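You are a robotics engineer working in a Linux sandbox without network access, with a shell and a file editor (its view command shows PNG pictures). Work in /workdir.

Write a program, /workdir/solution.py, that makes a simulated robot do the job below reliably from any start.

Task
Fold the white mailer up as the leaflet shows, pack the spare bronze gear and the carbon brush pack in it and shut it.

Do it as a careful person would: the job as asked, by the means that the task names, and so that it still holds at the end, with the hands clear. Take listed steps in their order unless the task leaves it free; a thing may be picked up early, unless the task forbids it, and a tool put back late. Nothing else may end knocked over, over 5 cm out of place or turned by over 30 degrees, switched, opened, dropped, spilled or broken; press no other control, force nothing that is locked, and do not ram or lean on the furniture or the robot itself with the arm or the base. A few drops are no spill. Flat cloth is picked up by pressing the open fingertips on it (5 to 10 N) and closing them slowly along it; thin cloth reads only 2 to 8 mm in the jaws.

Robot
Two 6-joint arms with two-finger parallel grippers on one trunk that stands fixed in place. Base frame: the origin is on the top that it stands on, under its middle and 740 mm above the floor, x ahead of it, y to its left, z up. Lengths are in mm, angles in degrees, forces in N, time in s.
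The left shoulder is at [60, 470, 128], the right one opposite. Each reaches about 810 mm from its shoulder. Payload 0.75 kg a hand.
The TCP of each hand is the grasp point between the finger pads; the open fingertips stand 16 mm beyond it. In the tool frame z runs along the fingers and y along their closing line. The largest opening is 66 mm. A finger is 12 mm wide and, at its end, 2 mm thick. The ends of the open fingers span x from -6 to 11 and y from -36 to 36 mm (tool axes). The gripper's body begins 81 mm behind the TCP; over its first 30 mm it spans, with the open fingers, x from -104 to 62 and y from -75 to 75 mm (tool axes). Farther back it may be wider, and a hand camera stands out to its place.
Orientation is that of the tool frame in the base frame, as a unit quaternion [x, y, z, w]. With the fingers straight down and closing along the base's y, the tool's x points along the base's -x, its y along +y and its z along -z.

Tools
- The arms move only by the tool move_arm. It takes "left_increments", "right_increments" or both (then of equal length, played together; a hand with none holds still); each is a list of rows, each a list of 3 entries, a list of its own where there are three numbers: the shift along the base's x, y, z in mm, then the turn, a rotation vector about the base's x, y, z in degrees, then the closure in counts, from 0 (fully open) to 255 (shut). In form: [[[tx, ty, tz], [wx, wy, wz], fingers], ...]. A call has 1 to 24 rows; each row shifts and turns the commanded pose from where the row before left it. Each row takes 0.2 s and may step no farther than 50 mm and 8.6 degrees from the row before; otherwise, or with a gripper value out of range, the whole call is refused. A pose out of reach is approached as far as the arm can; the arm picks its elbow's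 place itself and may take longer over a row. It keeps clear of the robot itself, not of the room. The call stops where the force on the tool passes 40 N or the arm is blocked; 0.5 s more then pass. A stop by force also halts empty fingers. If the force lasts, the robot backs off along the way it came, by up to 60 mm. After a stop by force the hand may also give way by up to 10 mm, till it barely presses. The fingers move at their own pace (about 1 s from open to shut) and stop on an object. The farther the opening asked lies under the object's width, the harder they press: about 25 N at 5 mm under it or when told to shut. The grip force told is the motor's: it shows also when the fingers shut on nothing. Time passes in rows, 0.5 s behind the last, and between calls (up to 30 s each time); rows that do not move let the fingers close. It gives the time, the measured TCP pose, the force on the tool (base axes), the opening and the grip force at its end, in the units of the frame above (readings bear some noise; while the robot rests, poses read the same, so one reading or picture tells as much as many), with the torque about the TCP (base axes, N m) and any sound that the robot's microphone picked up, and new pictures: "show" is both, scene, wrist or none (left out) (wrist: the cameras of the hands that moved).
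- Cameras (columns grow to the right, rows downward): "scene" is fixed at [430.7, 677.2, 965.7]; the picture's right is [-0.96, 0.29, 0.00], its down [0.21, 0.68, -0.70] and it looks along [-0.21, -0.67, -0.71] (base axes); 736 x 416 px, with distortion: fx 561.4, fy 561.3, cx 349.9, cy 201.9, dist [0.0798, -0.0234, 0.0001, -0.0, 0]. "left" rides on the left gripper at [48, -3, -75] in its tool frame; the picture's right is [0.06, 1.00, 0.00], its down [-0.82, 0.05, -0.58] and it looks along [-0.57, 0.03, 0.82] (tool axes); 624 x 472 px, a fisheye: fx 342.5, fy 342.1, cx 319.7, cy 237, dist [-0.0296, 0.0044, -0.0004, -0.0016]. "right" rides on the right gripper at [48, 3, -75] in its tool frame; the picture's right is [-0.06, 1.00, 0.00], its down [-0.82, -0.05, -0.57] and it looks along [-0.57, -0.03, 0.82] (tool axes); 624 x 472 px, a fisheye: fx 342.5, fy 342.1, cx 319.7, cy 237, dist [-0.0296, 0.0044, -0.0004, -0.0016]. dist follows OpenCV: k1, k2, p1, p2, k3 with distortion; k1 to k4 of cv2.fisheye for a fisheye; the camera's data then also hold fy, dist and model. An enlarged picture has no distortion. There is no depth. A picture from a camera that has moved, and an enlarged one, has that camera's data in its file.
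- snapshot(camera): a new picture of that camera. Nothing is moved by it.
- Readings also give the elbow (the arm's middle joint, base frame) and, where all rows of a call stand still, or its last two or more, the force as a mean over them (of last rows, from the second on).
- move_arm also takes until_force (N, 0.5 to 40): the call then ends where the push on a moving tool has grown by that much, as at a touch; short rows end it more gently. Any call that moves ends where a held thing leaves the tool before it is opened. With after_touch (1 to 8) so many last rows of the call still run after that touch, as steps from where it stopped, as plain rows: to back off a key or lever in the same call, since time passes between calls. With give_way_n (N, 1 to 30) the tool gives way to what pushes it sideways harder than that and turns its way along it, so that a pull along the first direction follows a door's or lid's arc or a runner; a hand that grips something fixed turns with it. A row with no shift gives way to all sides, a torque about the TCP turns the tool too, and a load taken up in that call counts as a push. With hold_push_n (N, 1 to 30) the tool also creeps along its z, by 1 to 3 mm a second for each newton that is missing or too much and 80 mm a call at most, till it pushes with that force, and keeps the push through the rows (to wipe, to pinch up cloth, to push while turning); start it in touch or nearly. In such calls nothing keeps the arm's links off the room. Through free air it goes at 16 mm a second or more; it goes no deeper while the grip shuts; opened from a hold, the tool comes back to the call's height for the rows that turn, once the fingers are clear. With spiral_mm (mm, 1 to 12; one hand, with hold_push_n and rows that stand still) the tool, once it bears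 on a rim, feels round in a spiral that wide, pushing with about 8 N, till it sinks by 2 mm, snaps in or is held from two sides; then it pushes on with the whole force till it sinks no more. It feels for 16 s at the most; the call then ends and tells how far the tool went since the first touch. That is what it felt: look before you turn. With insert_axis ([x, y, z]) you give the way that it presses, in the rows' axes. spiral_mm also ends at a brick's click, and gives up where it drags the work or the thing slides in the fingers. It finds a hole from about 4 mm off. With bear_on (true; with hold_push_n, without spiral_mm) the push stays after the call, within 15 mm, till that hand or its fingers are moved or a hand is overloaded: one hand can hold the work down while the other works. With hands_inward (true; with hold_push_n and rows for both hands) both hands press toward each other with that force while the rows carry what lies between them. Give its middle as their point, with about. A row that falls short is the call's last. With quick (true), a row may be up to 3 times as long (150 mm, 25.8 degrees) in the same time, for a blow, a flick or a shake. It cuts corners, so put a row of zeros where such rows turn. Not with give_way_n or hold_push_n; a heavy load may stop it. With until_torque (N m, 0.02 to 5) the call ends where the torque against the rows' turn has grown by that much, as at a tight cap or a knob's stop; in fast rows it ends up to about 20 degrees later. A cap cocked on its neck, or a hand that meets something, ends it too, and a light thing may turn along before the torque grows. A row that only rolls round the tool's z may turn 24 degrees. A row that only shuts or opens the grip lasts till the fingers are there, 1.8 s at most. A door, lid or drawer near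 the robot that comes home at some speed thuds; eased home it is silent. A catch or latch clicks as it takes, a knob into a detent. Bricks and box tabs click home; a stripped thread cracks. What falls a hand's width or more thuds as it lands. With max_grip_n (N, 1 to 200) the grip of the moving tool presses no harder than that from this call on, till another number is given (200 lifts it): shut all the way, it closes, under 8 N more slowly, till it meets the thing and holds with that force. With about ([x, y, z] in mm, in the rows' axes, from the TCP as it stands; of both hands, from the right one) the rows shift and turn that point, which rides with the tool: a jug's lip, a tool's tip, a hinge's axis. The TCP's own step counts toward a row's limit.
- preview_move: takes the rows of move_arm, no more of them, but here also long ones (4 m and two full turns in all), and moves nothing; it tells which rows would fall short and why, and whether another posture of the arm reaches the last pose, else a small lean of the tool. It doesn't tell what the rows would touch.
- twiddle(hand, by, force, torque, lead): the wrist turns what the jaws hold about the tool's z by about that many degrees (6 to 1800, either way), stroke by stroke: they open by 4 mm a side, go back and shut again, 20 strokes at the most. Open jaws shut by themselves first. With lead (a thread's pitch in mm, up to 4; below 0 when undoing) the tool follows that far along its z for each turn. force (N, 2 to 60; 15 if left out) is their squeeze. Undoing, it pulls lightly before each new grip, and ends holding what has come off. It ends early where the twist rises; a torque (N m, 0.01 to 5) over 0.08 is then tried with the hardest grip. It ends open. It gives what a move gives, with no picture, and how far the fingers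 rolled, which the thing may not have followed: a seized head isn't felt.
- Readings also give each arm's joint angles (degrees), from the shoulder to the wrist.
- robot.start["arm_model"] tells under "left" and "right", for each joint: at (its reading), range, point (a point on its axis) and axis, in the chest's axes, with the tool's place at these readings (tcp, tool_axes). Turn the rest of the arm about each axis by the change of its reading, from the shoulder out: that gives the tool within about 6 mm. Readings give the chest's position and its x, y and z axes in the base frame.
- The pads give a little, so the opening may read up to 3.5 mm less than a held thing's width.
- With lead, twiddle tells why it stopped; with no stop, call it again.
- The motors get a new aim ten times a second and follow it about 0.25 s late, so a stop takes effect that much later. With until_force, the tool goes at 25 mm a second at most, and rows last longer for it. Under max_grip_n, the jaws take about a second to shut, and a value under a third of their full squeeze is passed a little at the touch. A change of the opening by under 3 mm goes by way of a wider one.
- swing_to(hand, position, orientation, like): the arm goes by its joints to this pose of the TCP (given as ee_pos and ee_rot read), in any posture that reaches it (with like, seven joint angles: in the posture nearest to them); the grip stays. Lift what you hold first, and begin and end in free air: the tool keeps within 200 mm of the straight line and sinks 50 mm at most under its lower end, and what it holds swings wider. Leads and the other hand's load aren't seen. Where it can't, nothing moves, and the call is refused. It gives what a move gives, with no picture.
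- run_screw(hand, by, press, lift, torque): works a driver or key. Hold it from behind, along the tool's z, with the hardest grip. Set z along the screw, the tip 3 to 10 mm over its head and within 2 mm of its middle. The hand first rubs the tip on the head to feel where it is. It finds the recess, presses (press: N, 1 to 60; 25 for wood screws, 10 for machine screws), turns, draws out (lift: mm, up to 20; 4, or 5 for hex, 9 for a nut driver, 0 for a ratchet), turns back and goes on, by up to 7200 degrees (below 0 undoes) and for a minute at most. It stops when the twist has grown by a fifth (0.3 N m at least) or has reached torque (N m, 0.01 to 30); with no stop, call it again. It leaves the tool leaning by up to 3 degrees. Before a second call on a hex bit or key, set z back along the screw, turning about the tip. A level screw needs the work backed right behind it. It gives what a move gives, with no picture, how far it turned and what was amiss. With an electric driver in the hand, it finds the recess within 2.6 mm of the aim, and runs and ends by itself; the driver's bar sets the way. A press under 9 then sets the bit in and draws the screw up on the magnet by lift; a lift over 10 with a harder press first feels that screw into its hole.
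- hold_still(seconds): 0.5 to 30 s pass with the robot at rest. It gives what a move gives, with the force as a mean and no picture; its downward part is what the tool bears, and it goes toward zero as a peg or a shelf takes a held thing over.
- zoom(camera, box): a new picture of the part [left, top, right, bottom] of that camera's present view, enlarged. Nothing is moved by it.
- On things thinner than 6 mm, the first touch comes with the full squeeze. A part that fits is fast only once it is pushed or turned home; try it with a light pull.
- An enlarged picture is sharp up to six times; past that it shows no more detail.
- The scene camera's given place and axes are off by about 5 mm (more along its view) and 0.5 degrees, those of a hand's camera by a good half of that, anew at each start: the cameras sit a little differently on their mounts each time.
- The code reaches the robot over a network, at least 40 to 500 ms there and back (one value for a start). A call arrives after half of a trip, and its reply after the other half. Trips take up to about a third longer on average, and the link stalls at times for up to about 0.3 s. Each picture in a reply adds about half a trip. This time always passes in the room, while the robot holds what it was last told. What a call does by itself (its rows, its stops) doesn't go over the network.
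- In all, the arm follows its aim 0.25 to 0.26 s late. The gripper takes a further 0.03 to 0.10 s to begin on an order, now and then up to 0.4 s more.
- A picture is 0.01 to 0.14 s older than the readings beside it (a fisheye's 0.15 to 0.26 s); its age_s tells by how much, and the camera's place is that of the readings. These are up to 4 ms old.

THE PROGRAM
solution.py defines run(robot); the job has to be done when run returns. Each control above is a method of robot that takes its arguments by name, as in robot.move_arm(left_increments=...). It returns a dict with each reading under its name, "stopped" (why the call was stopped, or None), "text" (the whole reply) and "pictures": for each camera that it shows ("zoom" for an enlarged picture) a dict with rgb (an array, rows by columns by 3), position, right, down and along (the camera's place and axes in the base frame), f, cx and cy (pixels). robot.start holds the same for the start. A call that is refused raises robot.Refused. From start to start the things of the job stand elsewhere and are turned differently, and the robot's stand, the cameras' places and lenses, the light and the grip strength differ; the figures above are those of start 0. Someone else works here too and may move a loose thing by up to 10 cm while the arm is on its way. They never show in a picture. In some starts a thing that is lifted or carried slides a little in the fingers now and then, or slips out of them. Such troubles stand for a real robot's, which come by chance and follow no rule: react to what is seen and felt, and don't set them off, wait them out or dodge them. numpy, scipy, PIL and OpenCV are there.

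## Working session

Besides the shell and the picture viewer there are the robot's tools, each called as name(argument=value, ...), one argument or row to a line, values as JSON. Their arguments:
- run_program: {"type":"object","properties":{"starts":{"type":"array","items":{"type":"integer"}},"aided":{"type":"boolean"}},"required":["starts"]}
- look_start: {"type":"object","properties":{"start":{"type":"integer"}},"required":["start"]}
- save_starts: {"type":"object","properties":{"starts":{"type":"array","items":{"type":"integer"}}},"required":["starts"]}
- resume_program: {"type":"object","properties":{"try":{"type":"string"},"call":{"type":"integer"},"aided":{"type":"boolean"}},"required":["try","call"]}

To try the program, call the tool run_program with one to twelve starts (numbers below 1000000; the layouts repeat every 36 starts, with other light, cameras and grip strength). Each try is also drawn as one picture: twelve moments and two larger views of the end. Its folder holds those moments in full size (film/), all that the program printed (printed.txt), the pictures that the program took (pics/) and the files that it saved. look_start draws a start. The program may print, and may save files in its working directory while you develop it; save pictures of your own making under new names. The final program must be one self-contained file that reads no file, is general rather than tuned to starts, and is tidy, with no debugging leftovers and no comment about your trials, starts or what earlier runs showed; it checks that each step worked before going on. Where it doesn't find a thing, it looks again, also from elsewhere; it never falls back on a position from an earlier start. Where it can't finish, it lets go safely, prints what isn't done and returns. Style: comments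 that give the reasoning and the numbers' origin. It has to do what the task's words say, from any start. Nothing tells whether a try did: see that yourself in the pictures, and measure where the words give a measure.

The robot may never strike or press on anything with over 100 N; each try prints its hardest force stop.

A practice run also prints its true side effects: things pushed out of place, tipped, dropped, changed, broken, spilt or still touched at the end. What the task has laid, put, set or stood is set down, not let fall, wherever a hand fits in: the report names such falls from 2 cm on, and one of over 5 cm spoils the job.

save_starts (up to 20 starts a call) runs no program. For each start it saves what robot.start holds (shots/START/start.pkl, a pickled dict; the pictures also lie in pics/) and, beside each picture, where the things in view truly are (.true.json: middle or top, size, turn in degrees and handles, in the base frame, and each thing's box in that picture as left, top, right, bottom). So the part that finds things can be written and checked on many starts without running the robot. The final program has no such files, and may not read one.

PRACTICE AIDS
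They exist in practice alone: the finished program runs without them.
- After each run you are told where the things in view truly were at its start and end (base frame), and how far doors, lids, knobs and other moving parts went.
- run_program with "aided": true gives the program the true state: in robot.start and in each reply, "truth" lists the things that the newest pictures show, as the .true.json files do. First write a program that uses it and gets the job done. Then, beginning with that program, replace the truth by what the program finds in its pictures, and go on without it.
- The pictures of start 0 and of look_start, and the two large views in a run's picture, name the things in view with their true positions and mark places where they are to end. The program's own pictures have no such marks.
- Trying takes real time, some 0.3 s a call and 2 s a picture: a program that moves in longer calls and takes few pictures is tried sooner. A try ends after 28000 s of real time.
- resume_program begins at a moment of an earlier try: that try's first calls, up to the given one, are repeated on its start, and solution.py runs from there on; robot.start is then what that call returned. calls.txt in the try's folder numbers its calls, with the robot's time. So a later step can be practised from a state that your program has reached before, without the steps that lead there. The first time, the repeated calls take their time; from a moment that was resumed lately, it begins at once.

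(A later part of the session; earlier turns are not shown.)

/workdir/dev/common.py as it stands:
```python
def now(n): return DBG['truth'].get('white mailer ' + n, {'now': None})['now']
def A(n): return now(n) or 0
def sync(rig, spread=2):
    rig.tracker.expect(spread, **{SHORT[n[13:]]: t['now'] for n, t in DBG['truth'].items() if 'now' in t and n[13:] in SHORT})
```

```bash
cd /workdir; cat src/10_geometry.py src/20_mailer.py src/40_tracker.py
```

```text
import re

import cv2
import numpy as np
from scipy.spatial.transform import Rotation

HANDS = ('left', 'right')
EX, EY, EZ = np.eye(3)


def unit(v):
    v = np.asarray(v, float)
    return v / np.linalg.norm(v)


def skew(a):
    return np.array([[0, -a[2], a[1]], [a[2], 0, -a[0]], [-a[1], a[0], 0]])


def turn(axis, angle):
    """Rotation matrix about a unit axis; angle in radians."""
    k = skew(axis)
    return np.eye(3) + np.sin(angle) * k + (1 - np.cos(angle)) * k @ k


def spin(axis, degrees):
    return turn(axis, np.radians(degrees))


def exp_rot(w):
    angle = np.linalg.norm(w)
    return turn(w / angle, angle) if angle > 1e-12 else np.eye(3)


def log_rot(R):
    return Rotation.from_matrix(R).as_rotvec()


def sind(a):
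    return np.sin(np.radians(a))


def cosd(a):
    return np.cos(np.radians(a))


def tool_axes(z, y):
    """Tool orientation with the fingers along z, closing as nearly as can be along y."""
    z = unit(z)
    y = unit(np.asarray(y, float) - z * np.dot(y, z))
    return np.column_stack([np.cross(y, z), y, z])


class Camera:
    """One picture with its lens model and its pose (columns of R: right, down, along)."""

    def __init__(self, data):
        self.rgb = np.asarray(data['rgb'])
        self.p = np.array(data['position'], float)
        self.R = Rotation.from_matrix(np.column_stack([data[k] for k in ('right', 'down', 'along')])).as_matrix()
        self.f = np.array([data['f'], data.get('fy', data['f'])], float)
        self.c = np.array([data['cx'], data['cy']], float)
        self.model = data.get('model')
        self.dist = data.get('dist')

    def project(self, points, pose=None):
        p, R = pose or (self.p, self.R)
        d = (np.asarray(points, float) - p) @ R
        xy, z, k = d[..., :2], d[..., 2:], self.dist
        if self.model == 'fisheye':
            r = np.linalg.norm(xy, axis=-1, keepdims=True) + 1e-9
            t = np.arctan2(r, z)
            t2 = np.minimum(t * t, 2.5)
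            xy = xy / r * t * (1 + t2 * (k[0] + t2 * (k[1] + t2 * (k[2] + t2 * k[3]))))
        else:
            xy = xy / np.maximum(z, 1e-3)
            if self.model == 'radial':
                r2 = np.minimum((xy * xy).sum(-1, keepdims=True), 2.0)
                xy = xy * (1 + r2 * (k[0] + r2 * (k[1] + r2 * k[4])))
        return xy * self.f + self.c


def sample(image, px):
    """Bilinear samples of an image at pixel places px[..., 2]; zero outside."""
    flat = np.clip(px, -1e4, 1e4).astype(np.float32).reshape(-1, px.shape[-2], 2)
    out = cv2.remap(image, flat[..., 0], flat[..., 1], cv2.INTER_LINEAR, borderMode=cv2.BORDER_CONSTANT)
    return out.reshape(px.shape[:-1] + image.shape[2:])


# ---------------------------------------------------------------- the mailer
# Mailer frame: origin under the floor's middle, u along the long side, v toward the lid, z up.
# The outline was measured on rectified pictures of the flat blank (mm).
CARD = 3.0


def make_panels():
    """name -> (parent, point on the crease, crease axis, outline, indices of the outline's sides that are no cut)."""
    def flip(points, su, sv=1):
        return [(su * u, sv * v) for u, v in points]

    notch = [(10.6, -106.2), (9, -100.7), (4.5, -96.5)]
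    corner = [(66.8, 200.7), (66.8, 230.5), (65.2, 238), (60.6, 244.8), (53.5, 249.4), (46, 251)]
    ear = [(80, 52), (120.3, 52), (124.3, 56), (124.3, 88), (99.6, 102.8), (80, 104)]
    wing = [(72, 109), (80, 110), (88, 113.5), (95, 118), (103.8, 126.3), (112, 136.5), (120, 149), (120, 176),
            (72, 193.6)]
    panels = {
        'floor': (None, (0, 0), (1, 0), [(83.3, 49), (-83.3, 49), (-83.3, -49), (83.3, -49)], (0, 1, 2, 3)),
        'front': ('floor', (0, -49), (-1, 0), [(80, -49), (-80, -49), (-80, -106.2)] + flip(notch, -1)
                  + [(0, -95.5)] + notch[::-1] + [(80, -106.2)], (0, 1, 10)),
        'back': ('floor', (0, 49), (1, 0), [(79.7, 49), (79.7, 107), (-79.7, 107), (-79.7, 49)], (0, 1, 2, 3)),
        'lid': ('back', (0, 107), (1, 0), [(72, 107), (72, 200.7), (-72, 200.7), (-72, 107)], (0, 1, 2, 3)),
        'flap': ('lid', (0, 200.7), (1, 0), corner + flip(corner, -1)[::-1], (11,)),
    }
    for s, k in ((1, '+'), (-1, '-')):
        axis = (0, -s)
        panels.update({
            'front ear' + k: ('front', (80 * s, 0), axis, flip(ear, s, -1), (5,)),
            'back ear' + k: ('back', (80 * s, 0), axis, flip(ear, s), (5,)),
            'outer' + k: ('floor', (83.3 * s, 0), axis,
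                          flip([(83.3, 50), (83.3, -50), (141.3, -50), (141.3, 50)], s), (0, 2)),
            'top' + k: ('outer' + k, (141.3 * s, 0), axis,
                        flip([(141.3, 45.7), (141.3, -45.7), (148.1, -45.4), (148.1, 45.4)], s), (0, 2)),
            'inner' + k: ('top' + k, (148.1 * s, 0), axis,
                          flip([(148.1, 45.4), (148.1, -45.4), (202.7, -42.7), (202.7, -11), (202.7, 11),
                                (202.7, 42.7)], s), (0, 3)),
            'wing' + k: ('lid', (71.6 * s, 0), axis, flip(wing, s), (8,)),
        })
    return {name: (parent, np.array([*at, CARD / 2]), np.array([*axis, 0.0]), np.array(outline, float), joined)
            for name, (parent, at, axis, outline, joined) in panels.items()}


PANELS = make_panels()
HINGES = list(PANELS)[1:]
SLOTS = [np.array([(73.9 * s, 10.9), (78.4 * s, 10.9), (78.4 * s, -10.9), (73.9 * s, -10.9)]) for s in (1, -1)]


def panel_poses(angles):
    """name -> (R, t) that carries a point of the flat blank to its place at these crease angles (degrees)."""
    poses = {'floor': (np.eye(3), np.zeros(3))}
    for name in HINGES:
        parent, at, axis = PANELS[name][:3]
        Rp, tp = poses[parent]
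        R = spin(axis, angles.get(name, 0.0))
        poses[name] = (Rp @ R, Rp @ (at - R @ at) + tp)
    return poses


def outline_samples(outline, skip=(), hole=False, gap=4.0):
    """Rows (u, v, outward normal) every few mm along an outline."""
    after = np.roll(outline, -1, 0)
    sense = np.sign(np.sum(outline[:, 0] * after[:, 1] - outline[:, 1] * after[:, 0])) * (-1 if hole else 1)
    rows = []
    for i, (a, b) in enumerate(zip(outline, after)):
        length = np.linalg.norm(b - a)
        if i not in skip and length >= gap:
            n = int(length / gap)
            rows += [[*(a + (b - a) * (k + .5) / n), sense * (b - a)[1] / length, -sense * (b - a)[0] / length]
                     for k in range(n)]
    return np.array(rows).reshape(-1, 4)


CUT_EDGES = {name: outline_samples(panel[3], panel[4]) for name, panel in PANELS.items()}
CUT_EDGES['floor'] = np.vstack([outline_samples(slot, hole=True) for slot in SLOTS])


def crease_samples(name):
    """Points along a panel's own crease, and the way from there into the panel."""
    _, at, axis, outline, _ = PANELS[name]
    into = np.cross(EZ, axis)
    near = np.abs((outline - at[:2]) @ into[:2]) < 1
    along = (outline[near] - at[:2]) @ axis[:2]
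    return at + np.arange(along.min() + 4, along.max() - 3, 4)[:, None] * axis, into


CREASE_LINES = {name: crease_samples(name) for name in HINGES}


# ---------------------------------------------------------------- seeing
# One Kalman filter holds the mailer's place (x, y, yaw), its creases, both arms' calibration and the
# scene camera's error. Every picture is matched against the mailer's cut edges.
PLACE = slice(0, 3)
CREASES = slice(3, 3 + len(HINGES))
ARM_STATE = {'left': slice(19, 35), 'right': slice(35, 51)}
SCENE_STATE = slice(51, 57)
STATES = 57
BRIGHT, PLAIN, FAINT = range(3)


def finger_rim():
    """Points and directions along three edges of each open finger, as its own camera sees them (tool frame)."""
    edges = np.array([[(15.3, 47.3, -14.9), (8.85, 35.3, 15.1)], [(8.85, 32.8, 15.1), (-.6, 32.8, 15.1)],
                      [(-.6, 32.8, 15.1), (-10.7, 35.4, -14.9)]])
    t = np.linspace(.12, .88, 8)[:, None]
    points = [(a + t * (b - a)) * [1, s, 1] for s in (1, -1) for a, b in edges]
    ways = [np.tile(s * unit(b - a) * [1, s, 1], (len(t), 1)) for s in (1, -1) for a, b in edges]
    return np.vstack(points), np.vstack(ways)


RIM, RIM_WAY = finger_rim()


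class Tracker:
    def __init__(self, arms):
        self.arms = arms
        self.x = np.zeros(STATES)
        spread = np.zeros(STATES)
        for hand in HANDS:
            self.x[ARM_STATE[hand]], spread[ARM_STATE[hand]] = ARM_MEAN, ARM_SPREAD
        spread[SCENE_STATE] = np.r_[[6.0] * 3, np.radians([0.5] * 3)]
        self.P = np.diag(spread ** 2)
        self.loosen(CREASES, 1e-3)

    def loosen(self, index, spread):
        """Forget what is known of some states, down to this spread."""
        index = np.arange(STATES)[index]
        self.P[index, :] = self.P[:, index] = 0
        self.P[index, index] = np.square(spread)

    def put(self, x, y, yaw, mm, degrees):
        self.x[PLACE] = x, y, yaw
        self.loosen(PLACE, [mm, mm, np.radians(degrees)])

    def may_have_slid(self, mm, degrees):
        self.P[PLACE, PLACE] += np.diag(np.square([mm, mm, np.radians(degrees)]))

    def expect(self, spread, **angles):
        for name, angle in angles.items():
            i = CREASES.start + HINGES.index(name)
            self.x[i] = angle
            self.loosen([i], spread)

    def frame(self, x=None):
        x = self.x if x is None else x
        return turn(EZ, x[2]), np.array([x[0], x[1], 0.0])

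    def angles(self, x=None):
        return dict(zip(HINGES, (self.x if x is None else x)[CREASES]))

    def camera_pose(self, cam, source, x=None):
        """True pose of a picture's camera; states beyond the filter's own are this picture's joint play."""
        x = self.x if x is None else x
        if source == 'scene':
            return cam.p + x[SCENE_STATE][:3], exp_rot(x[SCENE_STATE][3:]) @ cam.R
        arm, c = self.arms[source], x[ARM_STATE[source]]
        play = x[STATES:] if len(x) > STATES else 0.0
        p0, R0 = arm.forward(cam.q)[:2]
        p, R = arm.forward(cam.q + arm.error(cam.q, c) + play)[:2]
        return p + R @ (R0.T @ (cam.p - p0) + c[10:13]), R @ exp_rot(c[13:]) @ R0.T @ cam.R

    def camera_twists(self, cam, source, x):
        """Shift (about the origin) and turn of the camera for a unit change of each state."""
        out = np.zeros((len(x), 6))
        p = self.camera_pose(cam, source, x)[0]
        if source == 'scene':
            mount, first = np.eye(3), SCENE_STATE.start
        else:
            arm, first = self.arms[source], ARM_STATE[source].start
            _, mount, _, axes, points = arm.forward(cam.q + arm.error(cam.q, x[ARM_STATE[source]]))
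            joints = np.c_[np.cross(points, axes), axes]
            out[first:first + 6] = out[STATES:] = joints
            out[first + 6:first + 10] = (joints * arm.load(cam.q)[:, None])[1:5]
            first += 10
        out[first:first + 3, :3] = mount.T
        out[first + 3:first + 6] = np.c_[np.cross(p, mount.T), mount.T]
        return out

    def edges(self, x, eye):
        """The cut edges and folded outlines seen from a point: places, tangents, outward normals, state Jacobians,
        and their kinds. Card that lies flat is BRIGHT against anything; standing, it may be in the shade but is still
        PLAIN to see; in front of other card it may be FAINT."""
        M, origin = self.frame(x)
        poses = {n: (M @ R, M @ t + origin) for n, (R, t) in panel_poses(self.angles(x)).items()}
        parts, names = [], list(poses)
        for i, (name, (R, t)) in enumerate(poses.items()):
            e = CUT_EDGES[name]
            height = CARD if (R.T @ (eye - t))[2] > CARD / 2 else 0.0       # of the face toward the camera
            at, normal = np.c_[e[:, :2], np.full(len(e), height)] @ R.T + t, e[:, 2:] @ R[:, :2].T
            ray = (eye - at) / np.linalg.norm(eye - at, axis=1, keepdims=True)
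            part = np.c_[at, normal, np.cross(normal, R[:, 2]), np.full((len(e), 2), i), (ray * normal).sum(1) > .3]
            parts.append(part[np.abs(ray @ R[:, 2]) > 0.15])
            if name != 'floor':
                # A crease is an outline where both its panels lie to the same side of the line of sight.
                parent, (at, into), axis = PANELS[name][0], CREASE_LINES[name], R @ PANELS[name][2]
                at = at @ R.T + t
                side = np.cross(axis, eye - at)
                side /= np.linalg.norm(side, axis=1, keepdims=True)
                a, b = side @ R @ into, -side @ poses[parent][0] @ into
                normal = -np.sign(a + b)[:, None] * side
                part = np.c_[at + CARD / 2 * normal, normal, np.tile([*axis, i, names.index(parent), 0], (len(at), 1))]
                parts.append(part[a * b > 0.02])
        points, normals, tangents, owners, cut = np.split(np.vstack(parts), [3, 6, 9, 11], axis=1)
        ray, owner = eye - points, owners[:, 0]
        seen, backed = np.ones(len(points), bool), np.zeros(len(points), bool)
        for i, (name, (R, t)) in enumerate(poses.items()):
            local, to_eye = (points - t) @ R, ray @ R
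            along = (CARD / 2 - local[:, 2]) / np.where(np.abs(to_eye[:, 2]) < 1e-6, 1e-6, to_eye[:, 2])
            hit = (owners != i).all(1) & (sample(*panel_mask(name, local[:, :2] + along[:, None] * to_eye[:, :2])) > 0)
            seen &= ~(hit & (along > 0) & (along < 1))
            backed |= hit & (along <= 0)
        J = np.zeros((len(points), 3, CREASES.stop))
        J[:, 0, 0] = J[:, 1, 1] = 1
        J[:, :, 2] = np.cross(EZ, points - origin)
        for i, name in enumerate(PANELS):
            while name != 'floor':
                parent, at, axis = PANELS[name][:3]
                R, t = poses[name]
                J[owner == i, :, CREASES.start + HINGES.index(name)] = np.radians(
                    np.cross(R @ axis, points[owner == i] - R @ at - t))
                name = parent
        level = np.array([R[2, 2] > 0.8 for R, _ in poses.values()])[owner.astype(int)]
        kinds = np.where(backed & (cut[:, 0] == 0), FAINT, np.where(level, BRIGHT, PLAIN))
        return points[seen], tangents[seen], normals[seen], J[seen], kinds[seen]

    def linearise(self, cam, source, x):
        """Pixel places and pixel normals of the visible edges, and how the states shift them along these."""
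        pose = self.camera_pose(cam, source, x)
        points, tangents, normals, J, kinds = self.edges(x, pose[0])
        px = cam.project(points, pose)
        D = np.stack([cam.project(points + .1 * e, pose) - px for e in np.eye(3)], -1) / .1
        across = np.einsum('nij,nj->ni', D, tangents)[:, ::-1] * [1, -1]
        across /= np.linalg.norm(across, axis=1, keepdims=True) + 1e-9
        g = np.einsum('ni,nij->nj', across, D)
        sense = np.sign((g * normals).sum(1))[:, None]
        across, g = across * sense, g * sense
        H = -np.c_[g, np.cross(points, g)] @ self.camera_twists(cam, source, x).T
        H[:, :CREASES.stop] = np.einsum('nj,njk->nk', g, J)
        inside = (px > 0).all(1) & (px < cam.rgb.shape[1::-1]).all(1) & ((points - pose[0]) @ pose[1][:, 2] > 15)
        return px[inside], across[inside], H[inside], kinds[inside]

    def match(self, cam, source, seed=0):
        """Fit the states to one picture. Returns (edge points that agree, edge points in view, x, P)."""
        light, clear = edge_images(cam.rgb)
        x0, P0 = self.x, self.P
        if source != 'scene':
            x0 = np.r_[x0, np.zeros(6)]
            P0 = np.block([[P0, np.zeros((STATES, 6))], [np.zeros((6, STATES)), np.diag(JOINT_PLAY ** 2)]])
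        values, vectors = np.linalg.eigh(P0 / np.outer(*[np.sqrt(np.diag(P0))] * 2))
        root = np.sqrt(np.diag(P0))[:, None] * vectors * np.sqrt(np.maximum(values, 0))
        # y is the change of the states in units of their spread, so its prior is the unit normal.
        y, rng = np.zeros(len(x0)), np.random.default_rng(seed)
        px, across, H, kinds = self.linearise(cam, source, x0)
        if len(px) < 15:
            return 0, 0, self.x, self.P
        reach = 2.5 * np.percentile(np.linalg.norm(H @ root, axis=1), 90)
        while reach > 8:
            # Too unsure for nearest-edge matching: try many likely states against the blurred picture.
            G = H @ root
            _, size, modes = np.linalg.svd(G, full_matrices=False)
            size = size[:8] / np.sqrt(len(px))
            tries = rng.normal(size=(2500, len(size))) * np.minimum(1.2, reach / 2.5 / size) @ modes[:len(size)]
            tries[0] = 0
            s = np.arange(-int(2 * reach), int(2 * reach) + 1.0)
            gain = step_profiles(cv2.GaussianBlur(light, (0, 0), reach / 14), clear, px, across, kinds, s, reach / 8)
            shift = np.clip(np.rint(tries @ G.T - s[0]), 0, len(s) - 1).astype(int)
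            score = np.clip(gain, -.1, .3)[np.arange(len(px)), shift].sum(1) - .3 * ((y + tries) ** 2).sum(1)
            y = y + tries[np.argmax(score)]
            px, across, H, kinds = self.linearise(cam, source, x0 + root @ y)
            if len(px) < 15:
                return 0, 0, self.x, self.P
            reach *= 0.55
        for reach in (8, 6, 4, 3, 2):
            s = np.arange(-reach - 1, reach + 1.1, .5)
            gain = step_profiles(light, clear, px, across, kinds, s, .5) * np.exp(-.5 * (s / reach) ** 2)
            k, i = gain[:, 1:-1].argmax(1) + 1, np.arange(len(px))
            a, b, c = gain[i, k - 1], gain[i, k], gain[i, k + 1]
            offset = s[k] + .25 * np.clip((a - c) / (a - 2 * b + c - 1e-9), -2, 2)
            in_view = sample(clear, px) > .9
            found = in_view & (b > .04)
            G, r, step = (H @ root)[found], offset[found], np.zeros(len(y))
            for _ in range(6):
                # Neighbouring points err together, so each counts as good to 1.5 px only.
                w = 1 / (1 + ((r - G @ step) / (.15 * reach + .2)) ** 2) / 1.5 ** 2
                A = G.T @ (G * w[:, None]) + np.eye(len(y))
                step = np.linalg.solve(A, G.T @ (w * r) - y)
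            y = y + step
            fits = np.abs(r - G @ step) < 1
            agree, expected = int(fits.sum()), int((in_view & (kinds != FAINT)).sum() + (fits & (kinds[found] == FAINT)).sum())
            if reach > 2:
                px, across, H, kinds = self.linearise(cam, source, x0 + root @ y)
                if len(px) < 15:
                    return 0, 0, self.x, self.P
        P = root @ np.linalg.solve(A, root.T)
        return agree, expected, (x0 + root @ y)[:STATES], P[:STATES, :STATES]

    def see_fingers(self, cam, hand):
        """The open fingers' outline shows how the camera truly sits on the hand."""
        p, R = self.arms[hand].forward(cam.q)[:2]
        pose = R.T @ (cam.p - p), R.T @ cam.R
        light = np.log(cv2.GaussianBlur(cam.rgb.max(2).astype(np.float32), (0, 0), .8) + 15)
        across = (cam.project(RIM + .1 * RIM_WAY, pose) - cam.project(RIM, pose))[:, ::-1] * [1, -1]
        across /= np.linalg.norm(across, axis=1, keepdims=True)
        shift = np.zeros(3)
        for count, mm, half in ((9, 1.0, 3.0), (4, .25, 1.5), (4, .08, 1.0)):
            tries = shift + mm * (np.indices([2 * count + 1] * 3).reshape(3, -1).T - count)
            px = cam.project(RIM - tries[:, None], pose)
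            score = np.clip(sample(light, px - half * across) - sample(light, px + half * across), -.3, .8).mean(1)
            shift = tries[score.argmax()]
        if score.max() < 0.25:
            return False
        H = np.zeros((3, STATES))
        H[:, ARM_STATE[hand].stop - 6:ARM_STATE[hand].stop] = np.c_[np.eye(3), -skew(TIP - pose[0])]
        gain = self.P @ H.T @ np.linalg.inv(H @ self.P @ H.T + 0.3 ** 2 * np.eye(3))
        self.accept(self.x + gain @ (shift - H @ self.x), self.P - gain @ H @ self.P)
        log(hand, 'fingers', shift, score.max())  # DEV
        return True

    def state(self):
        return self.x.copy(), self.P.copy()

    def accept(self, x, P):
        self.x, self.P = x.copy(), (P + P.T) / 2 + 1e-12 * np.eye(STATES)
        for hand in HANDS:
            self.arms[hand].calibration = x[ARM_STATE[hand]]

    def update(self, cam, source, share=0.6):
        """Take a picture in if enough of the edges in view agree with it."""
        agree, in_view, x, P = max((self.match(cam, source, seed) for seed in range(2)), key=lambda m: m[0])
        good = agree >= max(15, share * in_view)
        if good:
            self.accept(x, P)
        debug_match(self, cam, source, agree, in_view, good, x)  # DEV
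        return good


MASK_ORIGIN = np.array([-215.0, -115.0])    # a corner beyond the flat blank; the masks have 1 px per mm
MASKS = {}
for _name, _panel in PANELS.items():
    MASKS[_name] = cv2.fillPoly(np.zeros((376, 431), np.uint8), [np.rint(_panel[3] - MASK_ORIGIN).astype(np.int32)], 1)


def panel_mask(name, points):
    return MASKS[name], points - MASK_ORIGIN


def edge_images(rgb):
    """The weakest colour channel (only white card is bright in it) with the strongest, and where the black robot isn't."""
    light = rgb.min(2).astype(np.float32)
    dark = (rgb.max(2) < 0.3 * np.percentile(light, 97)).astype(np.uint8)
    dark = cv2.dilate(cv2.morphologyEx(dark, cv2.MORPH_OPEN, np.ones((9, 9))), np.ones((7, 7)))
    clear = np.zeros_like(light)
    clear[3:-3, 3:-3] = 1 - dark[3:-3, 3:-3]
    return np.log(cv2.GaussianBlur(np.dstack([light, rgb.max(2)]), (0, 0), 0.7) + 20), clear


def step_profiles(light, clear, px, across, kinds, s, half):
    """How much of an edge the picture shows at offsets s along each edge point's normal."""
    inner = px[:, None] + (s - half)[None, :, None] * across[:, None]
    outer = px[:, None] + (s + half)[None, :, None] * across[:, None]
    step = sample(light, inner) - sample(light, outer)
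    return np.where(kinds[:, None] == BRIGHT, step[..., 0], np.abs(step).max(-1)) * sample(clear, inner) * sample(clear, outer)
```

```bash
cd /workdir; cat src/50_rig.py src/60_moves.py src/62_looking.py
```

```text
# ---------------------------------------------------------------- moving
OPEN, SHUT = 0, 255


class Trouble(Exception):
    """A step can't be done or didn't work."""


class Aim:
    """A point of a hand's path: fingertips' middle, tool axes, closure (None: as before), push (N)."""

    def __init__(self, tip, R, grip=None, force=(0, 0, 0)):
        self.tip, self.R, self.grip, self.force = np.array(tip, float), R, grip, np.array(force, float)

    def moved(self, M, origin):
        return Aim(origin + M @ self.tip, M @ self.R, self.grip, M @ self.force)

    def toward(self, other, t):
        return Aim(self.tip + t * (other.tip - self.tip), exp_rot(t * log_rot(other.R @ self.R.T)) @ self.R,
                   other.grip, self.force + t * (other.force - self.force))


class Rig:
    """Moves the hands along paths given in the mailer's frame, and takes pictures into the tracker."""
    carrying = settled = False
    clicks = 0
    witnesses = ()                          # the cameras that agreed at the last look
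    edge = None                             # the x at which the table ends

    def __init__(self, robot):
        self.robot, self.reply = robot, robot.start
        self.arms = {hand: Arm(robot.start, hand) for hand in HANDS}
        self.tracker = Tracker(self.arms)
        self.places = {}                    # where the loose parts were last seen: name -> x, y, yaw
        self.bent = set()                   # those of the lid's creases that have been bent
        self.goal = {hand: Aim(*arm.pose(), OPEN) for hand, arm in self.arms.items()}     # base frame

    def call(self, tool, **arguments):
        self.reply = getattr(self.robot, tool)(**arguments)
        self.settled = tool != 'move_arm'
        self.clicks += sum('click' in line for line in self.reply['text'].split('\n') if line.startswith('heard'))
        if 'left_ee_pos' in self.reply:
            for arm in self.arms.values():
                arm.read(self.reply)
        debug_call(self, tool)  # DEV
        return self.reply

    def local(self, hand):
        """Where a hand truly is, in the mailer's frame."""
        (M, origin), (tip, R) = self.tracker.frame(), self.arms[hand].pose()
        return M.T @ (tip - origin), M.T @ R

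    def lag(self, hand):
        """How far a hand has stayed behind its aim, in the mailer's axes."""
        return self.tracker.frame()[0].T @ (self.goal[hand].tip - self.arms[hand].pose()[0])

    def move(self, step=30.0, touch=(), frame=None, options=None, **paths):
        """left, right: an Aim or a list of them, passed together. step is the longest shift of a row.

        touch names the hands that may end up pressing on something without having been told to push.
        """
        M, origin = frame or self.tracker.frame()
        paths = {hand: path if isinstance(path, list) else [path] for hand, path in paths.items()}
        plan, at = {hand: [] for hand in paths}, {hand: self.goal[hand] for hand in paths}
        count = max(map(len, paths.values()))
        for i in range(count):
            ends, rows = {}, 1.0
            for hand, path in paths.items():
                end = ends[hand] = path[min(i, len(path) - 1)].moved(M, origin)
                end.grip = at[hand].grip if end.grip is None else end.grip
                rows = max(rows, np.linalg.norm(end.tip - at[hand].tip) / step,
                           np.linalg.norm(end.force - at[hand].force) / 4,
                           np.degrees(np.linalg.norm(log_rot(end.R @ at[hand].R.T))) / min(7.0, 0.7 * step))
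            rows = int(np.ceil(rows - 1e-6))
            shares = list(np.arange(1, rows + 1) / rows)
            if i == count - 1 and step > 12 and rows > 1:
                shares[-1:] = [1 - 0.3 / rows, 1.0]                 # ease out, or the joints overshoot
            for hand in paths:
                plan[hand] += [at[hand].toward(ends[hand], t) for t in shares]
            at = ends
        for hand, steps in plan.items():
            arm = self.arms[hand]
            q = arm.aim
            for i, aim in enumerate(steps):
                q = arm.solve(aim.tip, aim.R, q)
                if q is None:
                    raise Trouble(f'the {hand} hand cannot reach {np.round(aim.tip)}')
                steps[i] = (q + arm.give(q, aim.force), aim.grip)
        self.play(plan, at, touch, options)

    def play(self, plan, ends, touch=(), options=None):
        """Send joint paths as rows. A stop on the way is Trouble: it also takes the load off a holding hand."""
        first, stops, count = 0, 0, len(next(iter(plan.values())))
        while first < count:
            rows = {hand + '_increments': [self.arms[hand].row(*s) for s in steps[first:first + 24]]
                    for hand, steps in plan.items()}
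            reply = self.call('move_arm', **rows, **(options or {}))
            why = reply['stopped'] or ''
            if 'held thing' in why and not self.carrying:
                # Card that gives way between the jaws looks like a lost load to the robot: go on from that row.
                first += int(re.search(r'stopped in row (\d+)', reply['text']).group(1))
                for hand, arm in self.arms.items():
                    plan.setdefault(hand, [(arm.aim, arm.grip)] * count)
                    arm.restart(hanging=not self.goal[hand].force.any())
                stops += 1
                first = min(first, count - 1) if stops < 4 else first
            elif why or any('out of reach' in key for key in reply):
                for hand, arm in self.arms.items():     # a stop sets the commands to where the hands are
                    if hand in plan or why:
                        arm.restart(hanging='force' not in why)
                        self.goal[hand] = Aim(*arm.pose(), arm.grip)
                debug_move(self, plan)  # DEV
                raise Trouble(why or 'a pose was out of reach')
            else:
                first += 24
        for hand in ends:
            self.goal[hand] = ends[hand]
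            if hand not in touch and not ends[hand].force.any():
                self.arms[hand].trim(0.6)
        debug_move(self, plan)  # DEV

    def allows(self, hand, aims):
        """Whether the robot would take a hand through these aims (base frame): it keeps clear of its own body."""
        arm, rows = self.arms[hand], []
        p0, R0 = arm.command
        for aim in aims:
            q = arm.posture(aim.tip, aim.R, 1)
            if q is None:
                return False
            p, R = arm.forward(q)[:2]
            rows.append([(p - p0).tolist(), np.degrees(log_rot(R @ R0.T)).tolist(), OPEN])
            p0, R0 = p, R
        DBG['calls'] += 1  # DEV
        return not any('fall short' in key for key in self.robot.preview_move(**{hand + '_increments': rows}))

    def grip(self, hand, closure, newton=200, rows=1):
        """Move the jaws alone; returns the opening."""
        self.arms[hand].grip = self.goal[hand].grip = closure
        self.call('move_arm', max_grip_n=newton, **{hand + '_increments': [[[0] * 3, [0] * 3, closure]] * rows})
        debug_move(self, [hand])  # DEV
        return self.arms[hand].width

    def ease(self, hand):
        """Stop pressing without moving: the command goes to where the joints stand."""
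        arm = self.arms[hand]
        arm.aim, arm.side = arm.q.copy(), np.zeros(6)
        self.goal[hand] = Aim(*arm.pose(), arm.grip)
        self.call('move_arm', **{hand + '_increments': [arm.row(arm.q, arm.grip)]})
        debug_move(self, [hand])  # DEV

    def picture(self, source):
        if not self.settled:
            self.call('hold_still', seconds=0.7)        # right after a move, pictures lag behind the readings
        cam = Camera(self.call('snapshot', camera=source)['pictures'][source])
        if source != 'scene':
            cam.q = self.arms[source].q.copy()
        debug_picture(self, cam, source)  # DEV
        return cam

    def look(self, *sources, share=0.6):
        return [self.tracker.update(self.picture(source), source, share) for source in sources]


# ---------------------------------------------------------------- ways to handle card
def flat(point, z=0.0):
    return np.array([point[0], point[1], z], float)


SIDE = {'left': 1, 'right': -1}             # the end of the mailer (sign of u) that each hand works at
SIGN = {'left': '+', 'right': '-'}
OTHER = {'left': 'right', 'right': 'left'}
BASE = np.eye(3), np.zeros(3)


def compass(degrees):
    return np.array([cosd(degrees), sind(degrees), 0.0])


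def pointing(back, camera):
    """Tool axes with the wrist in the direction back from the fingertips, and the hand's camera on that side."""
    return tool_axes(-unit(back), np.cross(-unit(back), camera))


def leaning(hand, lean, toward, camera):
    """Tool axes by compass directions: 0 is outward at the hand's own end of the mailer, 90 is toward the lid."""
    mirror = np.array([SIDE[hand], 1, 1])
    return pointing(mirror * (sind(lean) * compass(toward) + cosd(lean) * EZ), mirror * compass(camera))


def closure(opening):
    return 255 * (1 - opening / 66)


def on_panel(name, point, **angles):
    """Where a point of the flat blank lies at these crease angles."""
    R, t = panel_poses(angles)[name]
    return R @ np.asarray(point, float) + t


def finger_offset(R, opening=66.0):
    """From the fingertips' middle to the lowest point of the lower fingertip's pad."""
    return -opening / 2 * np.sign(R[2, 1]) * R[:, 1] - 5.5 * np.clip(R[2, 0] / .15, -1, 1) * R[:, 0]


def lower_finger(point, R, force=(0, 0, 0)):
    """The aim that puts the lower of the open fingertips at a point."""
    return Aim(np.asarray(point, float) - finger_offset(R), R, OPEN, force)


def pressing(point, R, newton, grip=SHUT):
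    """The aims that bring the fingertips down on card that lies on the table: over it, near it, pressing."""
    low = CARD + 5 * abs(R[2, 0])           # a tilted fingertip meets the card with its corner
    return [Aim(flat(point, low + up), R, grip, -force * EZ) for up, force in ((15, 0), (2, 0), (0, newton))]


def hold_down(rig, hand, point, R, newton=10.0, grip=SHUT):
    over, *down = pressing(point, R, newton, grip)
    rig.move(**{hand: over})
    rig.move(step=5, **{hand: down})


def lift(rig, height, *hands):
    """Take the load off these hands, then raise their fingertips straight up to this height."""
    goals = {hand: rig.goal[hand] for hand in hands}
    rig.move(frame=BASE, **{hand: [Aim(g.tip + EZ, g.R), Aim(flat(g.tip, max(height, g.tip[2] + 2)), g.R)]
                            for hand, g in goals.items()})


def bending(angle):
    """The springy part of a first bend (degrees); the rest of it stays in the crease."""
    return min(angle, 6.3 + 0.45 * angle)


class Flap:
    """A flap that lies on the table, and the fingertip's places about its crease."""

    def __init__(self, name, edge, inward, radius, stiffness, behind=()):
        self.name, self.edge, self.inward, self.behind = name, flat(edge), flat(inward), behind
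        self.radius, self.stiffness = radius, stiffness         # mm from the crease; N mm per degree
        self.crease = self.edge + radius * self.inward

    def gap(self, rig):
        """How high the edge stands, as far as is known."""
        return on_panel(self.name, self.edge, **rig.tracker.angles())[2]

    def look(self, rig, hand):
        """See what bend the flap has kept. The creases behind its own may have taken some of it."""
        guesses = ((0, 0, 0), (2, 15, 0), (3, 13, 10), (3, 3, 22), (8, 10, 30)) if self.behind else ((0,), (15,), (30,))
        rig.tracker.may_have_slid(1, .3)
        read_creases(rig.tracker, {hand: rig.picture(hand)}, [[dict(zip((*self.behind, self.name), g)) for g in guesses]], .4)

    def point(self, angle, past):
        """A point at this angle about the crease, so many mm past the flap's edge."""
        return self.crease + (self.radius - past) * (sind(angle) * EZ - cosd(angle) * self.inward)

    def path(self, R, *places):
        return [lower_finger(self.point(angle, past), R) for angle, past in places]

    def sweep(self, R, *places, strut=0.0):
        """The same with the push that the crease asks for, and one of strut newtons toward the crease."""
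        return [lower_finger(self.point(a, past), R, self.stiffness * bending(a) / (self.radius - past)
                             * (cosd(a) * EZ + sind(a) * self.inward)
                             + strut * (cosd(a) * self.inward - sind(a) * EZ)) for a, past in places]


def catch_edge(rig, hand, flap, R, out):
    """Bring the outer of the open fingers to bear on a flat flap's cut edge, and lift that edge a little.

    The fingertip is set on the table and strained toward the edge. As the load comes off, it slides up to the edge.
    """
    rig.move(**{hand: lower_finger(flap.point(0, -out) + 8 * EZ, R)})
    flap.crease[2] = 0
    rig.move(step=4, touch=[hand], **{hand: [lower_finger(flap.point(0, -out) + z * EZ, R) for z in (3, 1, -1.5)]})
    flap.crease[2] = np.clip((rig.local(hand)[0] + finger_offset(R))[2], -1, 2.5)
    rig.move(step=8, touch=[hand], **{hand: [lower_finger(flap.point(0, past) - EZ, R) for past in (-out, 0, 4)]})
    rig.move(step=8, touch=[hand], **{hand: [lower_finger(flap.point(0, 4.5) + z * EZ, R) for z in (-.6, -.3, 0, .5, 1.5, 4, 7)]})


def get_under(rig, hand, flap, steep, shallow):
    """Get the outer of the open fingers under a flat flap; it ends there, with the flap at about 30 degrees.

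    The fingertip, set on the table, bears on the cut edge, and friction takes the edge up with it. The crease
    keeps some of that bend, so the next pass finds a gap, and the edge lies on the finger's pad.
    """
    beside = lower_finger(flap.point(0, -8) + 14 * EZ, steep)
    rig.move(**{hand: beside})
    rig.tracker.may_have_slid(2, 1)
    locate(rig, hand, share=.5)
    for out in (3, 4, 2, 5, 3):
        if flap.gap(rig) < 8:
            catch_edge(rig, hand, flap, steep, out)
            arc = flap.sweep(steep, (7, 0), strut=4) + flap.sweep(steep, *[(a, 0) for a in range(12, 62, 7)], strut=7)
            end = 85 if flap.behind else 61         # shared among three creases, a small bend springs back entirely
            arc += flap.sweep(steep, *[(a, 0) for a in range(69, end + 1, 8)], strut=4)
            rig.move(step=8, touch=[hand], **{hand: arc})
            rig.move(step=16, **{hand: flap.path(steep, *[(a, -14) for a in range(end - 15, 15, -25)]) + [beside]})
            flap.look(rig, hand)
        if flap.gap(rig) < 8:
            continue
        rig.move(step=14, **{hand: flap.path(shallow, (5, -9))})
        rig.move(step=7, touch=[hand], **{hand: flap.path(shallow, (4, 0), (5, 7)) + flap.sweep(shallow, (14, 8), (24, 8), (32, 8))})
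        if rig.lag(hand) @ flap.inward < 5:         # a fingertip that has met the cut edge stays some 9 mm behind
            return
        rig.move(step=16, **{hand: flap.path(shallow, (25, -14)) + [beside]})
        flap.look(rig, hand)
    raise Trouble('a flap could not be lifted off the table')


def by_finger(point, R, opening, toward):
    """The aim that puts one fingertip at a point: the one that lies toward that direction."""
    return Aim(point - opening / 2 * R[:, 1] * np.sign(R[:, 1] @ toward), R, closure(opening))


# ---------------------------------------------------------------- looking about
def search(rig, cam, source, yaws):
    """Look for the mailer all over a picture; what was known stays if it isn't found there."""
    tracker = rig.tracker
    known = tracker.state()
    tracker.put(*search_mailer(tracker, cam, source, yaws)[1], 14, 2.5)
    if tracker.update(cam, source):
        return True
    tracker.accept(*known)
    return False


def any_angle(name, low, high, step=20):
    return [{name: angle} for angle in range(low, high + 1, step)]


def read_creases(tracker, cams, doubts, share):
    """Take pictures in, after trying which of each doubt's guesses they bear out best. Returns the cameras that agree."""
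    for guesses in doubts:
        known, merits = tracker.state(), []
        guesses = [{name: tracker.angles()[name] for name in guesses[0]}] + guesses
        for guess in guesses:
            tracker.expect(7, **guess)
            fits = [tracker.match(cam, source) for source, cam in cams.items()]
            merits.append(sum(1.5 * agree - 0.5 * in_view for agree, in_view, _, _ in fits))
            tracker.accept(*known)
        merits[0] += 4                      # a crease that is out of sight stays as expected
        tracker.expect(7, **guesses[np.argmax(merits)])
        log('   doubt', *guesses[0], [int(g[k]) for g in guesses for k in list(g)[:1]], np.round(np.array(merits) - max(merits)).astype(int))  # DEV
    return [source for source, cam in cams.items() if tracker.update(cam, source, share)]


def locate(rig, *sources, doubts=(), share=.6):
    """Bring the mailer's place and creases up to date. It may have slid far, or someone may have moved it."""
    tracker, cams = rig.tracker, {source: rig.picture(source) for source in sources}
    known = tracker.state()
    debug_state(rig)  # DEV
    rig.witnesses = read_creases(tracker, cams, doubts, share)
    for source in ('scene', *sources):
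        if rig.witnesses:
            return
        cam, finds = cams.get(source) or rig.picture(source), []
        for guess in [{}] + (doubts[0] if doubts else []):
            tracker.accept(*known)
            tracker.expect(7, **guess)
            finds.append((*search_mailer(tracker, cam, source, tracker.x[2] + np.radians(np.arange(-45, 46, 3)), 130), guess))
        _, place, guess = max(finds, key=lambda find: find[0])
        tracker.accept(*known)
        tracker.expect(7, **guess)
        tracker.put(*place, 8, 2.5)
        tracker.update(cam, source, 0.4)
        rig.witnesses = read_creases(tracker, cams, doubts, share - .1)
    if not rig.witnesses:
        tracker.accept(*known)
        raise Trouble('the mailer is not to be seen')


def overlooking(hand, x=220, y=265):
    """High over the hand's own side of the table, with its camera looking straight down (base frame)."""
    return Aim((x, SIDE[hand] * y, 235), pointing(spin(EY, 25) @ EZ, -EX), OPEN)


def note_parts(rig, cam, source):
    """Remember the parts that a picture shows well. The scene camera is far off, so its word only fills gaps."""
    for name, (place, score) in spot_parts(rig.tracker, cam, source).items():
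        if name not in rig.places if source == 'scene' else score > .7:
            rig.places[name] = place


def find_blank(rig):
    """Find the flat blank with the arms drawn aside; where that fails, look from other places."""
    yaws = np.radians(np.arange(0, 360, 3.0))
    for x, y in ((220, 265), (300, 400), (200, 150)):
        rig.move(frame=BASE, **{hand: overlooking(hand, x, y) for hand in HANDS})
        if any(search(rig, rig.picture(source), source, yaws) for source in ('scene', *HANDS)):
            return
    raise Trouble('the mailer is not to be seen')


def find_table_edge(rig):
    for x, y in ((250, 265), (320, 400)):
        rig.move(frame=BASE, **{hand: overlooking(hand, x, y) for hand in HANDS})
        cams = {hand: rig.picture(hand) for hand in HANDS}
        note_parts(rig, cams['right'], 'right')
        rig.edge = table_edge(rig.tracker, cams)
        if rig.edge:
            return
    raise Trouble("the table's edge is not to be seen")


def squared_up(rig):
    """The mailer's frame, turned square to the robot and kept off the mast: for poses that only look."""
    x, y = rig.tracker.x[:2]
    return turn(EZ, np.pi / 2), np.array([max(x, 185), min(y, 100), 0])


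def calibrate(rig):
    """The readings are off by degrees. Views of the blank from postures like those of the work show by how much."""
    frame = squared_up(rig)
    for i, (u, v, z, lean, toward, camera) in enumerate(((135, 10, 150, 0, 0, 0), (120, -20, 110, 25, 0, 70), (130, 20, 100, 30, 0, -70),
                                                         (125, -60, 90, 25, -45, 0), (160, 0, 70, 25, 0, 0))):
        rig.move(frame=frame, **{hand: Aim((u * s, v, z), leaning(hand, lean, toward, camera), OPEN) for hand, s in SIDE.items()})
        for hand in HANDS:
            cam = rig.picture(hand)
            if i in (0, 4):
                rig.tracker.see_fingers(cam, hand)
            rig.tracker.update(cam, hand)
    for h in HANDS:  # DEV
        c = rig.arms[h].calibration; log(h, np.degrees(c[:10]), c[10:13], np.degrees(c[13:]))  # DEV
```

```bash
cd /workdir; python3 dev/hemstat.py 086; python3 dev/hemstat.py 085; cat dev/hemstat.py; cat dev/full.py; cat dev/build.py
```

```text
086:274 R f 86 b 91 z21/F0/w21 z21/F0/w19 z21/F20/w19 z23/F-10/w15 z25/F-7/w9 CLICK z17/F16/w9 ez4.
086:274 L f 86 b 89 z20/F0/w20 z20/F0/w17 z20/F24/w16 z23/F-9/w15 z24/F-5/w9 CLICK z15/F12/w9 ez4.
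086:287 R f 86 b 91 z16/F0/w19 z16/F0/w9 z13/F24/w9 z19/F-8/w14 z20/F0/w9 z12/F18/w9 z18/F-8/w14 z19/F0/w8 z16/F27/w8 ez0.5
086:287 R f 91 b 92 z18/F1/w18 z18/F1/w8 z16/F27/w9 z19/F-8/w14 z20/F-3/w8 z17/F25/w8 z20/F-8/w14 z22/F0/w9 z12/F20/w9 ez1.1
086:287 R f 92 b 92 z17/F-1/w18 z16/F0/w9 z13/F22/w9 z19/F-8/w14 z20/F-1/w9 z13/F20/w9 z19/F-8/w14 z20/F1/w8 z17/F28/w8 ez1.4
086:290 R f 87 b 91 z19/F-2/w20 z19/F7/w11 CLICK z16/F23/w9 ez2.1
086:290 L f 86 b 89 z21/F0/w19 z21/F-2/w8 CLICK z14/F15/w9 ez3.4
086:292 R f 87 b 89 z17/F1/w19 z18/F0/w15 CLICK z16/F27/w9 ez-0.1
086:292 L f 86 b 88 z18/F-1/w20 z18/F0/w18 z17/F25/w17 z20/F-9/w15 z20/F-8/w9 CLICK z14/F20/w9 ez1.3
086:293 R f 88 b 88 z20/F0/w21 z20/F0/w21 z20/F22/w21 z23/F-7/w16 z24/F-4/w9 z20/F24/w9 CLICK z21/F-7/w14 z22/F0/w9 ez2.2
086:293 L f 87 b 87 z21/F0/w20 z21/F0/w19 z21/F23/w19 z24/F-6/w15 z25/F-7/w9 CLICK z20/F22/w9 ez3.
086:295 R f 91 b 83 z20/F-4/w19 z20/F1/w18 z19/F24/w17 z23/F-7/w16 z23/F-3/w9 z19/F25/w9 z20/F-7/w14 z22/F0/w9 CLICK z13/F22/w9 ez1.4
086:295 L f 88 b 85 z20/F0/w18 z21/F0/w13 CLICK z14/F14/w9 ez3.6
086:297 R f 88 b 86 z19/F3/w20 z19/F12/w13 CLICK z17/F27/w9 ez0.1
086:297 L f 86 b 85 z18/F0/w19 z18/F0/w9 CLICK z16/F26/w9 ez1.6
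086:298 R f 86 b 89 z17/F0/w18 z17/F0/w9 CLICK z15/F26/w9 ez1.7
086:298 L f 86 b 88 z19/F0/w19 z20/F0/w9 CLICK z15/F17/w9 ez2.1
086:300 R f 89 b 82 STOP z13/F4/w17 z13/F8/w9 CLICK z12/F27/w9 ez-1.7
086:300 L f 86 b 85 z19/F0/w18 z19/F2/w9 CLICK z18/F25/w9 ez0.2
086:301 R f 87 b 87 z20/F1/w19 z20/F3/w8 z18/F23/w9 CLICK z21/F-7/w14 z23/F-1/w9 ez3.6
086:301 L f 86 b 86 z20/F0/w19 z20/F3/w14 z20/F27/w8 z19/F-8/w15 z22/F-3/w8 CLICK z18/F28/w9 ez0.6
086:303 R f 90 b 82 z21/F4/w19 z21/F5/w17 z21/F26/w17 z23/F-8/w17 z23/F-1/w9 CLICK z20/F30/w9 ez1.1
086:303 L f 86 b 85 z17/F-1/w19 z17/F1/w14 CLICK z13/F24/w9 ez0.5
086:305 R f 86 b 89 z18/F1/w20 z18/F0/w16 CLICK z17/F26/w9 ez0.4
086:305 L f 86 b 88 z22/F0/w19 z22/F0/w16 z21/F19/w14 CLICK z22/F-8/w15 z24/F0/w9 ez4.
085:252 R f 86 b 87 z19/F1/w18 z19/F0/w8 CLICK z18/F25/w9 ez1.5
085:252 L f 86 b 86 z17/F0/w18 z18/F1/w8 CLICK z16/F26/w9 ez1.3
085:253 R f 89 b 83 z20/F0/w17 CLICK z20/F0/w8 ez3.3
085:253 L f 86 b 85 z18/F0/w19 z18/F0/w9 CLICK z15/F23/w9 ez1.
085:255 R f 88 b 86 z20/F0/w18 z20/F0/w9 CLICK z19/F23/w9 ez3.4
085:255 L f 87 b 85 z18/F1/w18 CLICK STOP z17/F1/w9 ez-0.9
085:258 R f 88 b 87 z19/F0/w20 z19/F0/w19 z19/F27/w18 z22/F-7/w15 z23/F-6/w9 CLICK z18/F23/w9 ez1.9
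085:258 L f 86 b 86 z19/F0/w20 z19/F0/w16 z19/F24/w15 z19/F-9/w15 z20/F-4/w8 CLICK z14/F23/w9 ez2.1
085:263 R f 89 b 84 z19/F0/w18 z19/F1/w15 z18/F24/w9 z21/F-7/w14 CLICK z23/F-2/w9 ez1.9
085:263 L f 86 b 85 z18/F0/w18 z18/F3/w9 CLICK z15/F24/w9 ez-0.
085:266 R f 86 b 89 z19/F1/w18 z20/F0/w9 CLICK z19/F25/w9 ez1.9
085:266 L f 85 b 88 z18/F0/w18 z19/F1/w9 CLICK z16/F23/w9 ez0.6
085:268 R f 85 b 89 STOP z12/F2/w17 z12/F6/w9 z11/F25/w9 CLICK z18/F-8/w14 z20/F-2/w8 ez-1.8
085:268 L f 85 b 87 z21/F-1/w19 z21/F0/w9 CLICK z20/F20/w9 ez3.4
085:272 R f 85 b 91 z20/F0/w20 z20/F0/w18 z20/F23/w18 z23/F-6/w14 z24/F0/w8 z21/F22/w8 z23/F-6/w14 z25/F1/w9 z18/F20/w9 ez4.
085:272 L f 85 b 89 z20/F-1/w18 z21/F0/w13 CLICK z15/F15/w9 ez2.8
085:274 R f 84 b 91 z20/F0/w19 z21/F0/w16 z21/F22/w16 z23/F-12/w16 z24/F-6/w9 z15/F12/w9 z23/F-7/w14 z24/F-1/w9 z17/F17/w9 ez4.
085:274 R f 92 b 92 z16/F-2/w18 z16/F0/w9 z14/F28/w9 z19/F-8/w14 z21/F0/w9 z16/F24/w9 z20/F-11/w14 z21/F-7/w9 z13/F23/w9 ez1.3
085:274 R f 92 b 92 z17/F0/w18 z17/F3/w9 z17/F31/w9 z19/F-8/w14 z20/F-1/w9 z14/F24/w9 z19/F-6/w14 z21/F0/w9 z12/F22/w9 ez0.6
085:278 R f 85 b 90 z21/F0/w19 z21/F3/w10 CLICK z17/F17/w9 ez4.6
085:278 L f 86 b 90 z18/F4/w12 CLICK z17/F2/w8 ez-0.3
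085:282 R f 86 b 89 z20/F1/w19 z20/F2/w9 CLICK z18/F24/w9 ez1.4
085:282 L f 86 b 88 z19/F1/w18 z19/F0/w9 CLICK z14/F18/w9 ez1.2
085:287 R f 86 b 91 z21/F0/w18 z20/F0/w8 CLICK z18/F19/w9 ez3.1
085:287 L f 85 b 90 z18/F0/w18 z19/F0/w9 CLICK z15/F22/w9 ez1.3
import sys,glob,re
for run in sys.argv[1:]:
  for f in sorted(glob.glob(f'/workdir/runs/{run}_start*/log.txt')):
    L=open(f).read().split('\n')
    for i,l in enumerate(L):
        m=re.match(r'== checkpoint p([rl]) call (\d+)',l)
        if not m: continue
        H=m[1].upper(); st=dict(re.findall(r'(\w+[+-]?)=(-?\d+)',l)); o=[]
        for k in L[i+1:i+16]:
            if 'click' in k: o.append('CLICK'); continue
            if 'stopped' in k: o.append('STOP'); continue
            g=re.search(H+r'\[\s*(\S+)\s+(\S+)\s+(\S+?)\s*\] e\[\s*(\S+)\s+(\S+)\s+(\S+?)\s*\] F\[\s*(\S+)\s+(\S+)\s+(\S+?)\s*\] w(\S+)',k)
            if not g: continue
            if float(g[3])>60: o.append(f'ez{g[6]}'); break
            o.append(f'z{float(g[3]):.0f}/F{g[9]}/w{float(g[10]):.0f}')
        print(f[-20:-8].replace('_start',':'),H,'f',st.get('front'),'b',st.get('back'),' '.join(o))
_run = run
def part(robot):
    if robot.start['clock'] < 1: return _run(robot)
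    import glob, json
    table = json.load(open('/workdir/dev/resume.json'))      # clock -> checkpoint file, first step
    path, first = min(table, key=lambda r: abs(r[0] - robot.start['clock']))[1:]
    rig = restore(robot, path)
    if not hasattr(rig, 'bent'): rig.bent = set()
    exec(first)
run = guarded(part)
import sys,glob,re
# build.py <exp.py> : dev build.   build.py final : strips '# DEV' lines
src=''.join(open(f).read() for f in sorted(glob.glob('/workdir/src/*.py')))
if sys.argv[1]=='final':
    src=''.join(l for l in src.splitlines(True) if not l.rstrip().endswith('# DEV'))
else:
    src+=open('/workdir/dev/debug.py').read()+open('/workdir/dev/common.py').read()+'\n'+open(sys.argv[1]).read()
open('/workdir/solution.py','w').write(src); compile(src,'s','exec')
```

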